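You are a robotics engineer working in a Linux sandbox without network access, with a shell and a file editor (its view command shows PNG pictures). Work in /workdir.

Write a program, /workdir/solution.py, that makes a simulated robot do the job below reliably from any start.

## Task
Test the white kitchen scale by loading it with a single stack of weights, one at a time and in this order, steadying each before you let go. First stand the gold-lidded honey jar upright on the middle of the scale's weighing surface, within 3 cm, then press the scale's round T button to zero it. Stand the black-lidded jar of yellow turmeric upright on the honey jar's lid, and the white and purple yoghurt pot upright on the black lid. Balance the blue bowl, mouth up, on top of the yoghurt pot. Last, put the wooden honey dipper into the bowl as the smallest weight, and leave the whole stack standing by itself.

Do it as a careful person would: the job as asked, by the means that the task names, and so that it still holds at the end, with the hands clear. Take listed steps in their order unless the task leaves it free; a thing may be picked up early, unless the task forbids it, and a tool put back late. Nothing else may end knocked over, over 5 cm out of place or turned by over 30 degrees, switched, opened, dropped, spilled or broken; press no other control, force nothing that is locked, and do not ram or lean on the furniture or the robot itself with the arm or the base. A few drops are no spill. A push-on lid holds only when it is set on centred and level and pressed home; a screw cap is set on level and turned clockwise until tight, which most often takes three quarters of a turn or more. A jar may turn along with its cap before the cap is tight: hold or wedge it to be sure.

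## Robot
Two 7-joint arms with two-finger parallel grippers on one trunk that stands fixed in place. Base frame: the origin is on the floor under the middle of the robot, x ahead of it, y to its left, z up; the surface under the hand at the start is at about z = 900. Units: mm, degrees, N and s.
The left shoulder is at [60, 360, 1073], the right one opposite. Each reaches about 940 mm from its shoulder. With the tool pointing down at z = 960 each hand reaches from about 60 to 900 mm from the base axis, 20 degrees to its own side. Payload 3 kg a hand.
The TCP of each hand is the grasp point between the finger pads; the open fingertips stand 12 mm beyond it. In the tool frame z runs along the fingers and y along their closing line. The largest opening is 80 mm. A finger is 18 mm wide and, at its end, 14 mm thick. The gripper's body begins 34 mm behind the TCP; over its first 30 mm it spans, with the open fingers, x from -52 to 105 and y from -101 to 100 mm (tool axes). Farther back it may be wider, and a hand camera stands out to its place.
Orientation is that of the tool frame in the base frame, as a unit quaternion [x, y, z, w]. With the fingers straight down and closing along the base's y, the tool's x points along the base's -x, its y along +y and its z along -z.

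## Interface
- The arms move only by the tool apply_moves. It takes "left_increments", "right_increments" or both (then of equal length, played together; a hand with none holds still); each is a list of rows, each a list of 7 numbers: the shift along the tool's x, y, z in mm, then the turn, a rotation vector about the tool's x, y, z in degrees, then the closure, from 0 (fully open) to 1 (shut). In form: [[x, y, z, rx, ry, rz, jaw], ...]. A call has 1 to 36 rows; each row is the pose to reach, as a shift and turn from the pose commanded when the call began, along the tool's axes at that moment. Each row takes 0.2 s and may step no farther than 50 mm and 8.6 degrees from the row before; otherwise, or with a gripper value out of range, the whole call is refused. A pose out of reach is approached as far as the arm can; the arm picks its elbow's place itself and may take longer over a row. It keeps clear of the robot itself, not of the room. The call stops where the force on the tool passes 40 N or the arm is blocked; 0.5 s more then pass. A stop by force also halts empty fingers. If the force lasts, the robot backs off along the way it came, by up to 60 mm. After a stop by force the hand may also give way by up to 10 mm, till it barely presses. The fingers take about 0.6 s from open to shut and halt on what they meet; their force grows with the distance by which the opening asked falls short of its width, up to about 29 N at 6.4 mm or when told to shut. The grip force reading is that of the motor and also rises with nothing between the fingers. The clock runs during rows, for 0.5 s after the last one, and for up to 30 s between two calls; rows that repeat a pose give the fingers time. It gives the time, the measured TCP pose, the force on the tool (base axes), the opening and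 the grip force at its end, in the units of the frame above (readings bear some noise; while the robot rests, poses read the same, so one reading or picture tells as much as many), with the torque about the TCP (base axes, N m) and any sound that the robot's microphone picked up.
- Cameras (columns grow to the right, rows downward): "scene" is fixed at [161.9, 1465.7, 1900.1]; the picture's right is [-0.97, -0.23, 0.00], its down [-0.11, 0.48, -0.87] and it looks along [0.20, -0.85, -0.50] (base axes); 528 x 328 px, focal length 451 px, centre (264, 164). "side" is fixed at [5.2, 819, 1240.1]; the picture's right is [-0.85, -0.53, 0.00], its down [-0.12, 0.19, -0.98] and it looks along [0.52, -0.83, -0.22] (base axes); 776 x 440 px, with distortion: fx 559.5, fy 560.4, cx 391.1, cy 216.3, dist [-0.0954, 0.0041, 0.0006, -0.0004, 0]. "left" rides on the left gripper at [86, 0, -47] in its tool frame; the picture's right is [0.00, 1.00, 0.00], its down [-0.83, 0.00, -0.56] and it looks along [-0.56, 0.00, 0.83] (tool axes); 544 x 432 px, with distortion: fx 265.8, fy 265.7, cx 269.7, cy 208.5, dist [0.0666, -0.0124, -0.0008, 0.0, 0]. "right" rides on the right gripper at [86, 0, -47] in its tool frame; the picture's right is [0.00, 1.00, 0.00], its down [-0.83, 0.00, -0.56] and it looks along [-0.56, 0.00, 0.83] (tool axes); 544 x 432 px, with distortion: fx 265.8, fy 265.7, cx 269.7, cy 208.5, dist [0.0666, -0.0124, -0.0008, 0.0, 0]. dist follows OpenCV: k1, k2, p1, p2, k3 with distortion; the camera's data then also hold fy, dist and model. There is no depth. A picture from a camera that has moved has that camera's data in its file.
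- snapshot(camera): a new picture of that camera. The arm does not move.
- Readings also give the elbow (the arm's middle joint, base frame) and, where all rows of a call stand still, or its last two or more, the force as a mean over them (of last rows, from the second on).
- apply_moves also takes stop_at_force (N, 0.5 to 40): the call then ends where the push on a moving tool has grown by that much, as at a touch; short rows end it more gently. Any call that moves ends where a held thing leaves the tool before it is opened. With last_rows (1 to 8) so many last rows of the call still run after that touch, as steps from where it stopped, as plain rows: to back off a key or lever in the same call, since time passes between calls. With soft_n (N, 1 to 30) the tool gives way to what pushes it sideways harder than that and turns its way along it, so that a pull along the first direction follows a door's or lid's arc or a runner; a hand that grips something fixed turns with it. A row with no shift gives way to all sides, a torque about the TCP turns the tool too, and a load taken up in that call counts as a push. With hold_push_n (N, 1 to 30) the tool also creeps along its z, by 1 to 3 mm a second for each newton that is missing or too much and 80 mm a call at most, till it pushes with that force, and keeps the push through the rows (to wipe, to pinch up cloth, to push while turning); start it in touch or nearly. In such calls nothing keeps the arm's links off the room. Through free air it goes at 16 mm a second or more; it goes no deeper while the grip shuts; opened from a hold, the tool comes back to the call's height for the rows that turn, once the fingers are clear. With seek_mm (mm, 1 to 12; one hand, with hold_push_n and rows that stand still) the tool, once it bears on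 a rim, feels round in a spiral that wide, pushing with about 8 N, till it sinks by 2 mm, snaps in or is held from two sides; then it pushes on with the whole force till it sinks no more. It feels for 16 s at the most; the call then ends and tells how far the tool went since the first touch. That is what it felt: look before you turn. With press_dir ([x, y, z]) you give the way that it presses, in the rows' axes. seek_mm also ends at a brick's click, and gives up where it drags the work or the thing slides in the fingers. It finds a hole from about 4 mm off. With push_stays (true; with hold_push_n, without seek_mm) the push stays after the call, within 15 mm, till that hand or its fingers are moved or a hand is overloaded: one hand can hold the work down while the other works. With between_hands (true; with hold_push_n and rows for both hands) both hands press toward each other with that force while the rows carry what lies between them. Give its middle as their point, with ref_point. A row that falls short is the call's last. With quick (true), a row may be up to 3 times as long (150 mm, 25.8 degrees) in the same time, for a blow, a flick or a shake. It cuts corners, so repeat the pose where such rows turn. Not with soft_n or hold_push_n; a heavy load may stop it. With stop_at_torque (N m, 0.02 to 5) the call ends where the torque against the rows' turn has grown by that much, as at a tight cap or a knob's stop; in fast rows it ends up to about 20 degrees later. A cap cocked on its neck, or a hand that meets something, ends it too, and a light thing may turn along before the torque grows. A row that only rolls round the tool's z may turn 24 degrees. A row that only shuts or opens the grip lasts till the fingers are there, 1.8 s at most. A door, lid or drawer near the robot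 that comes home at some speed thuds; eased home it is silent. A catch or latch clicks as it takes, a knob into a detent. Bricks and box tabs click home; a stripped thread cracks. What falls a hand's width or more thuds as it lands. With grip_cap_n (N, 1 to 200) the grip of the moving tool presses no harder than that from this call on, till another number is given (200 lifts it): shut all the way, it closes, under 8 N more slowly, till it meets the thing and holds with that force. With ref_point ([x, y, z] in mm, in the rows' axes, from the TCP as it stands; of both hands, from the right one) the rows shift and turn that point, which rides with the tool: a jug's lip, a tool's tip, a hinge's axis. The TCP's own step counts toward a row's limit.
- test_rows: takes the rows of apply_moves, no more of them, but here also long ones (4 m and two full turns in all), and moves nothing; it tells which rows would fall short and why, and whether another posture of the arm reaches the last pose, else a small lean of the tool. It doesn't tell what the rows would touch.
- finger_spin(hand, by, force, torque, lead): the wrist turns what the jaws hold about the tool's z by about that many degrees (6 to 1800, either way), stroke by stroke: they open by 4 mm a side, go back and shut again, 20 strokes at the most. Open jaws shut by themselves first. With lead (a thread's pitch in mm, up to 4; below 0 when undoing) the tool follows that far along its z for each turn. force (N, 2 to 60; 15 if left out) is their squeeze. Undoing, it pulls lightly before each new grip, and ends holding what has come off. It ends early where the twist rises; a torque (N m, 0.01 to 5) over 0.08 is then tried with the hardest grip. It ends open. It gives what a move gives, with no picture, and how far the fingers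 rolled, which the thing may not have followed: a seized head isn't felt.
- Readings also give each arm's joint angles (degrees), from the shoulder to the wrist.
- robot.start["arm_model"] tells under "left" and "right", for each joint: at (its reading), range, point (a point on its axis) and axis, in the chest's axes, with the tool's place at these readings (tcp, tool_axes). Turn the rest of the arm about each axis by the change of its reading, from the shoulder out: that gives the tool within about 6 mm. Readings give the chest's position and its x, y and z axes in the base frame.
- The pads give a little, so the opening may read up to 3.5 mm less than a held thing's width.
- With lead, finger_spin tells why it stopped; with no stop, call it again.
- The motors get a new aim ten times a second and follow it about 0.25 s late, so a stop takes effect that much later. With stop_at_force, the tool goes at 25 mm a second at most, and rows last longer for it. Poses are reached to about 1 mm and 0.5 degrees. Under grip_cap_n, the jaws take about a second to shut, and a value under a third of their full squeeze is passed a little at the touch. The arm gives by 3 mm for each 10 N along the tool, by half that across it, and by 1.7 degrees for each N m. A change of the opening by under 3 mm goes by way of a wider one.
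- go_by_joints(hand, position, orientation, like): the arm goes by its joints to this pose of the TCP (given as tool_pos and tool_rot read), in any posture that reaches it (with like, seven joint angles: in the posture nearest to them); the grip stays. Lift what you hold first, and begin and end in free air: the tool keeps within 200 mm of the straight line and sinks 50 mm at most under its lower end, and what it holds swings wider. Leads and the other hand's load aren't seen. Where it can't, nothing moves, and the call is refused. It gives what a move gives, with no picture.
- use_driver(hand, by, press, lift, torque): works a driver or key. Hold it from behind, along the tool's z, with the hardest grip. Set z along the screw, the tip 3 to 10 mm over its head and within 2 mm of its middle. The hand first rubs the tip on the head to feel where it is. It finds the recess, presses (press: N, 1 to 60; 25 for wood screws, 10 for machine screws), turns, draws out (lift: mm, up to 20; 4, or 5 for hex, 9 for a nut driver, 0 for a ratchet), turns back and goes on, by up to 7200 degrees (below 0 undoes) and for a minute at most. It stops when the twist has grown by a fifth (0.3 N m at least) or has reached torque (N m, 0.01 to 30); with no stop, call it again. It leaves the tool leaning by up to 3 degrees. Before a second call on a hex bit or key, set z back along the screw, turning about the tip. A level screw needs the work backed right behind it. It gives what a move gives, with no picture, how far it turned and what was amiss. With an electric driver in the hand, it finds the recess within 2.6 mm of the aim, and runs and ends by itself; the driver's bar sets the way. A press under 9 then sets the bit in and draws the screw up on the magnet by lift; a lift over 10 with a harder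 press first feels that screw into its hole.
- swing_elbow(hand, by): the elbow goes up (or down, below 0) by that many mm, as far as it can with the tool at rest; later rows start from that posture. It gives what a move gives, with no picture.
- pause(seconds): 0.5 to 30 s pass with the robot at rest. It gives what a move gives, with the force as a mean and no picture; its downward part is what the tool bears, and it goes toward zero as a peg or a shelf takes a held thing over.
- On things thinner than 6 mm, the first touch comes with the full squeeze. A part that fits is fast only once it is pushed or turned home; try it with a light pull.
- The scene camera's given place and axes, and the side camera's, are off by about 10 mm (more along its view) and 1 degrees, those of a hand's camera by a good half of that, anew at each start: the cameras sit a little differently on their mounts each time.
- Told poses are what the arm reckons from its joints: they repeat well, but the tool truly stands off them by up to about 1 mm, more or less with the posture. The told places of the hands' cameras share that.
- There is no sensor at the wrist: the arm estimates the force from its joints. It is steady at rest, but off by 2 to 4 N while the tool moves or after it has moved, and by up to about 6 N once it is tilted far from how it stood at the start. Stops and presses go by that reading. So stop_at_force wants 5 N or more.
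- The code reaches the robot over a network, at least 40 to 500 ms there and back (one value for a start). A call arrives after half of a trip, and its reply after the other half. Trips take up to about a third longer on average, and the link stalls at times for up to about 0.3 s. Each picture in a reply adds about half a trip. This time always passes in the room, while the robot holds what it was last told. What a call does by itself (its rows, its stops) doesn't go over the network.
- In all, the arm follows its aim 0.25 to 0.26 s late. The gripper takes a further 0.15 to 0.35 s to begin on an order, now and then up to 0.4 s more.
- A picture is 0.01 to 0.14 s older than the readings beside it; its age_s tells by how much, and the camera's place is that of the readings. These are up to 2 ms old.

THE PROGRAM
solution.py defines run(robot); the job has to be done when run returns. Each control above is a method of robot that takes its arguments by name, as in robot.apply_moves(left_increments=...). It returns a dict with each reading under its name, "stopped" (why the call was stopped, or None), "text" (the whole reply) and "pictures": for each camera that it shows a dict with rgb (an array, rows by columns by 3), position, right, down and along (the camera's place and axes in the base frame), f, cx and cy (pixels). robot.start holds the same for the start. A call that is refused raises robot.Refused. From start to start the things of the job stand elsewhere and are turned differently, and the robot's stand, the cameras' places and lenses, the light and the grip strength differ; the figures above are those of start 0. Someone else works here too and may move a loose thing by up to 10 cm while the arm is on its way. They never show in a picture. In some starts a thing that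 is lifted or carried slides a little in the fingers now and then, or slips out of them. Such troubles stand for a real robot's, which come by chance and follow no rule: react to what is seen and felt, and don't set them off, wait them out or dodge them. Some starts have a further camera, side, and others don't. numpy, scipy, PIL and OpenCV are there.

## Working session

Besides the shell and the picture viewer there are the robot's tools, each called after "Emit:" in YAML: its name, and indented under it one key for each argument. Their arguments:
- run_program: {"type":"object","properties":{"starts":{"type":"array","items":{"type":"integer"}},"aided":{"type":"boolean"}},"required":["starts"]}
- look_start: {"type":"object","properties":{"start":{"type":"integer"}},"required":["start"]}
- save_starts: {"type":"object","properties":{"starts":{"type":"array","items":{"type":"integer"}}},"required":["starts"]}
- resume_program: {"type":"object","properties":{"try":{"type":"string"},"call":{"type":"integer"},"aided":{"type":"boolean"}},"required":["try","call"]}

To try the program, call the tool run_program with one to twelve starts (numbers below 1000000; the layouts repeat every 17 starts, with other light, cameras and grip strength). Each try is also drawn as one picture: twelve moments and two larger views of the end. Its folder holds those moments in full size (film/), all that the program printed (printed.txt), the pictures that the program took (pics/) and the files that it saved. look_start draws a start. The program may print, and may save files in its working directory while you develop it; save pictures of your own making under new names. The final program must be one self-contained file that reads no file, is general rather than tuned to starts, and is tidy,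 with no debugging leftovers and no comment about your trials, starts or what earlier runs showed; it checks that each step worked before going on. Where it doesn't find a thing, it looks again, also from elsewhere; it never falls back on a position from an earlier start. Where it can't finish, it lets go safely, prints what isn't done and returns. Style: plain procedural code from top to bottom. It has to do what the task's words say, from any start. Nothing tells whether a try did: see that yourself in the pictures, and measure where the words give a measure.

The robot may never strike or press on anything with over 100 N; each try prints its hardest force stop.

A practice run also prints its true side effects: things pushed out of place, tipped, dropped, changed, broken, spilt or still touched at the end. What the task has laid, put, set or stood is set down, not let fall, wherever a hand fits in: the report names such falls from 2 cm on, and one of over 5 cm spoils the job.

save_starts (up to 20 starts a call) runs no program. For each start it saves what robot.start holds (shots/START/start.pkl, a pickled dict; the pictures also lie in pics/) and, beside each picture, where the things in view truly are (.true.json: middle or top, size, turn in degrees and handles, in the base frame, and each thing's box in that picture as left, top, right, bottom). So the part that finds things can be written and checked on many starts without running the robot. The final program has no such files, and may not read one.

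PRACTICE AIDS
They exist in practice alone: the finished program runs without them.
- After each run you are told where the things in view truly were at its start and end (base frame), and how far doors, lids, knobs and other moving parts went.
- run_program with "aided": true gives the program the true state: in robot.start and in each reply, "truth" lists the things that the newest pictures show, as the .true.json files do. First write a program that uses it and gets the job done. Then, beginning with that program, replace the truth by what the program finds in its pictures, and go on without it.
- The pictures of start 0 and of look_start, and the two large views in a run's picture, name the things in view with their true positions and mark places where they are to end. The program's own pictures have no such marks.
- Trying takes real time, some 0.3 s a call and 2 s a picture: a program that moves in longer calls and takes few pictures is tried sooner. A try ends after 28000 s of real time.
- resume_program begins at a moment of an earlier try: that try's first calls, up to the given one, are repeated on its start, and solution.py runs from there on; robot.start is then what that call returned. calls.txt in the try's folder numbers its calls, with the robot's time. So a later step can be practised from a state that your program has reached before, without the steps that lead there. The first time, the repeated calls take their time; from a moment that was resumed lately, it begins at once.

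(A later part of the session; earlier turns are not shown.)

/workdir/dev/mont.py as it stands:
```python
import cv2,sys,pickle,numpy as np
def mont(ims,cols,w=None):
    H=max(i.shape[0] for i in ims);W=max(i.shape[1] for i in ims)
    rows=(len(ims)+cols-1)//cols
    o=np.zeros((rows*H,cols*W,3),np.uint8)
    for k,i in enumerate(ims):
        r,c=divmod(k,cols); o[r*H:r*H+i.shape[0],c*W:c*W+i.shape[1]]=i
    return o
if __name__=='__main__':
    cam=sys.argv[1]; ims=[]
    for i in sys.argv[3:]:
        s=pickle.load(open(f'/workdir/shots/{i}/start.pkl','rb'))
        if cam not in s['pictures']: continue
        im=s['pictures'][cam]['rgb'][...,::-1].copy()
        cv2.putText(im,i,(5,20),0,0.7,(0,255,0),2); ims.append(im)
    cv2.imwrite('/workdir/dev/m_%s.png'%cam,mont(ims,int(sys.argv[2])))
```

```bash
cd /workdir; cat > dev/last.py <<'EOF'
import sys,cv2,glob
sys.path.insert(0,'/workdir/dev')
from mont import mont
def pics(r): return sorted(f for f in glob.glob(r+'/pics/*.png') if not f.split('/')[-1].startswith('000'))
def tile(im,t):
    im=cv2.resize(im,(206,164),interpolation=cv2.INTER_AREA); cv2.putText(im,t,(3,14),0,0.5,(0,255,0),1); return im
runs=sorted(glob.glob('runs/038_*')); a=[];b=[];c=[]
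for r in runs:
    calls=[l.split() for l in open(r+'/calls.txt') if l[0].isdigit()]
    pause=[int(x[0]) for x in calls if x[3]=='pause'][0]
    n=len([x for x in calls if x[3]=='snapshot' and int(x[0])<pause])
    fs=pics(r)
    a.append(tile(cv2.imread(fs[n+2])[40:210,190:400],r[-4:]))
    b.append(tile(cv2.imread(fs[-1]),r[-4:]))
for r,idx in (('7003',(30,31,32)),('7008',(30,31,32)),('7005',(27,28,29))):
    fs=pics('runs/038_start'+r)
    c+=[tile(cv2.imread(fs[i]),f'{r} {i}') for i in idx]
cv2.imwrite('dev/v2.png',mont(a+b+c,6))
EOF
python3 dev/last.py; cmp solution.py runs/038_start7012/solution.py && cmp solution.py runs/036_start315/solution.py && echo unchanged; grep -c slipped runs/03[678]_*/printed.txt | grep -v ':0'; grep -c 'no grip' runs/03[678]_*/printed.txt | grep -v ':0'; grep -nE "open\(|imread|imwrite|pickle|truth" solution.py
```

```text
unchanged
runs/036_start328/printed.txt:1
runs/036_start332/printed.txt:1
runs/037_start341/printed.txt:1
runs/037_start342/printed.txt:2
runs/036_start326/printed.txt:1
runs/036_start328/printed.txt:1
runs/036_start329/printed.txt:1
runs/036_start330/printed.txt:1
runs/036_start332/printed.txt:1
runs/037_start341/printed.txt:1
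runs/038_start7003/printed.txt:1
runs/038_start7005/printed.txt:1
runs/038_start7008/printed.txt:1
```

View /workdir/dev/v2.png

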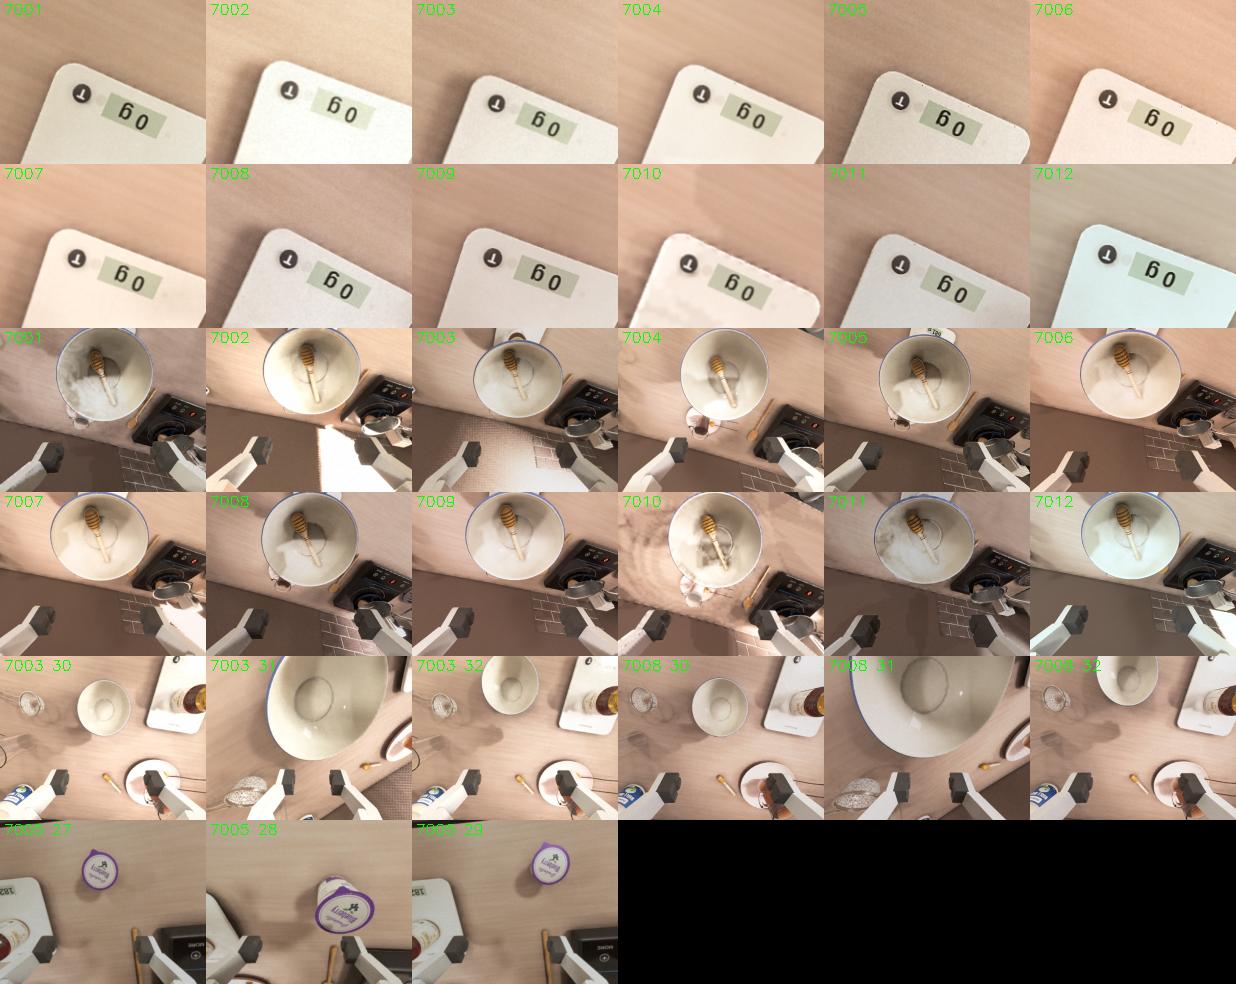

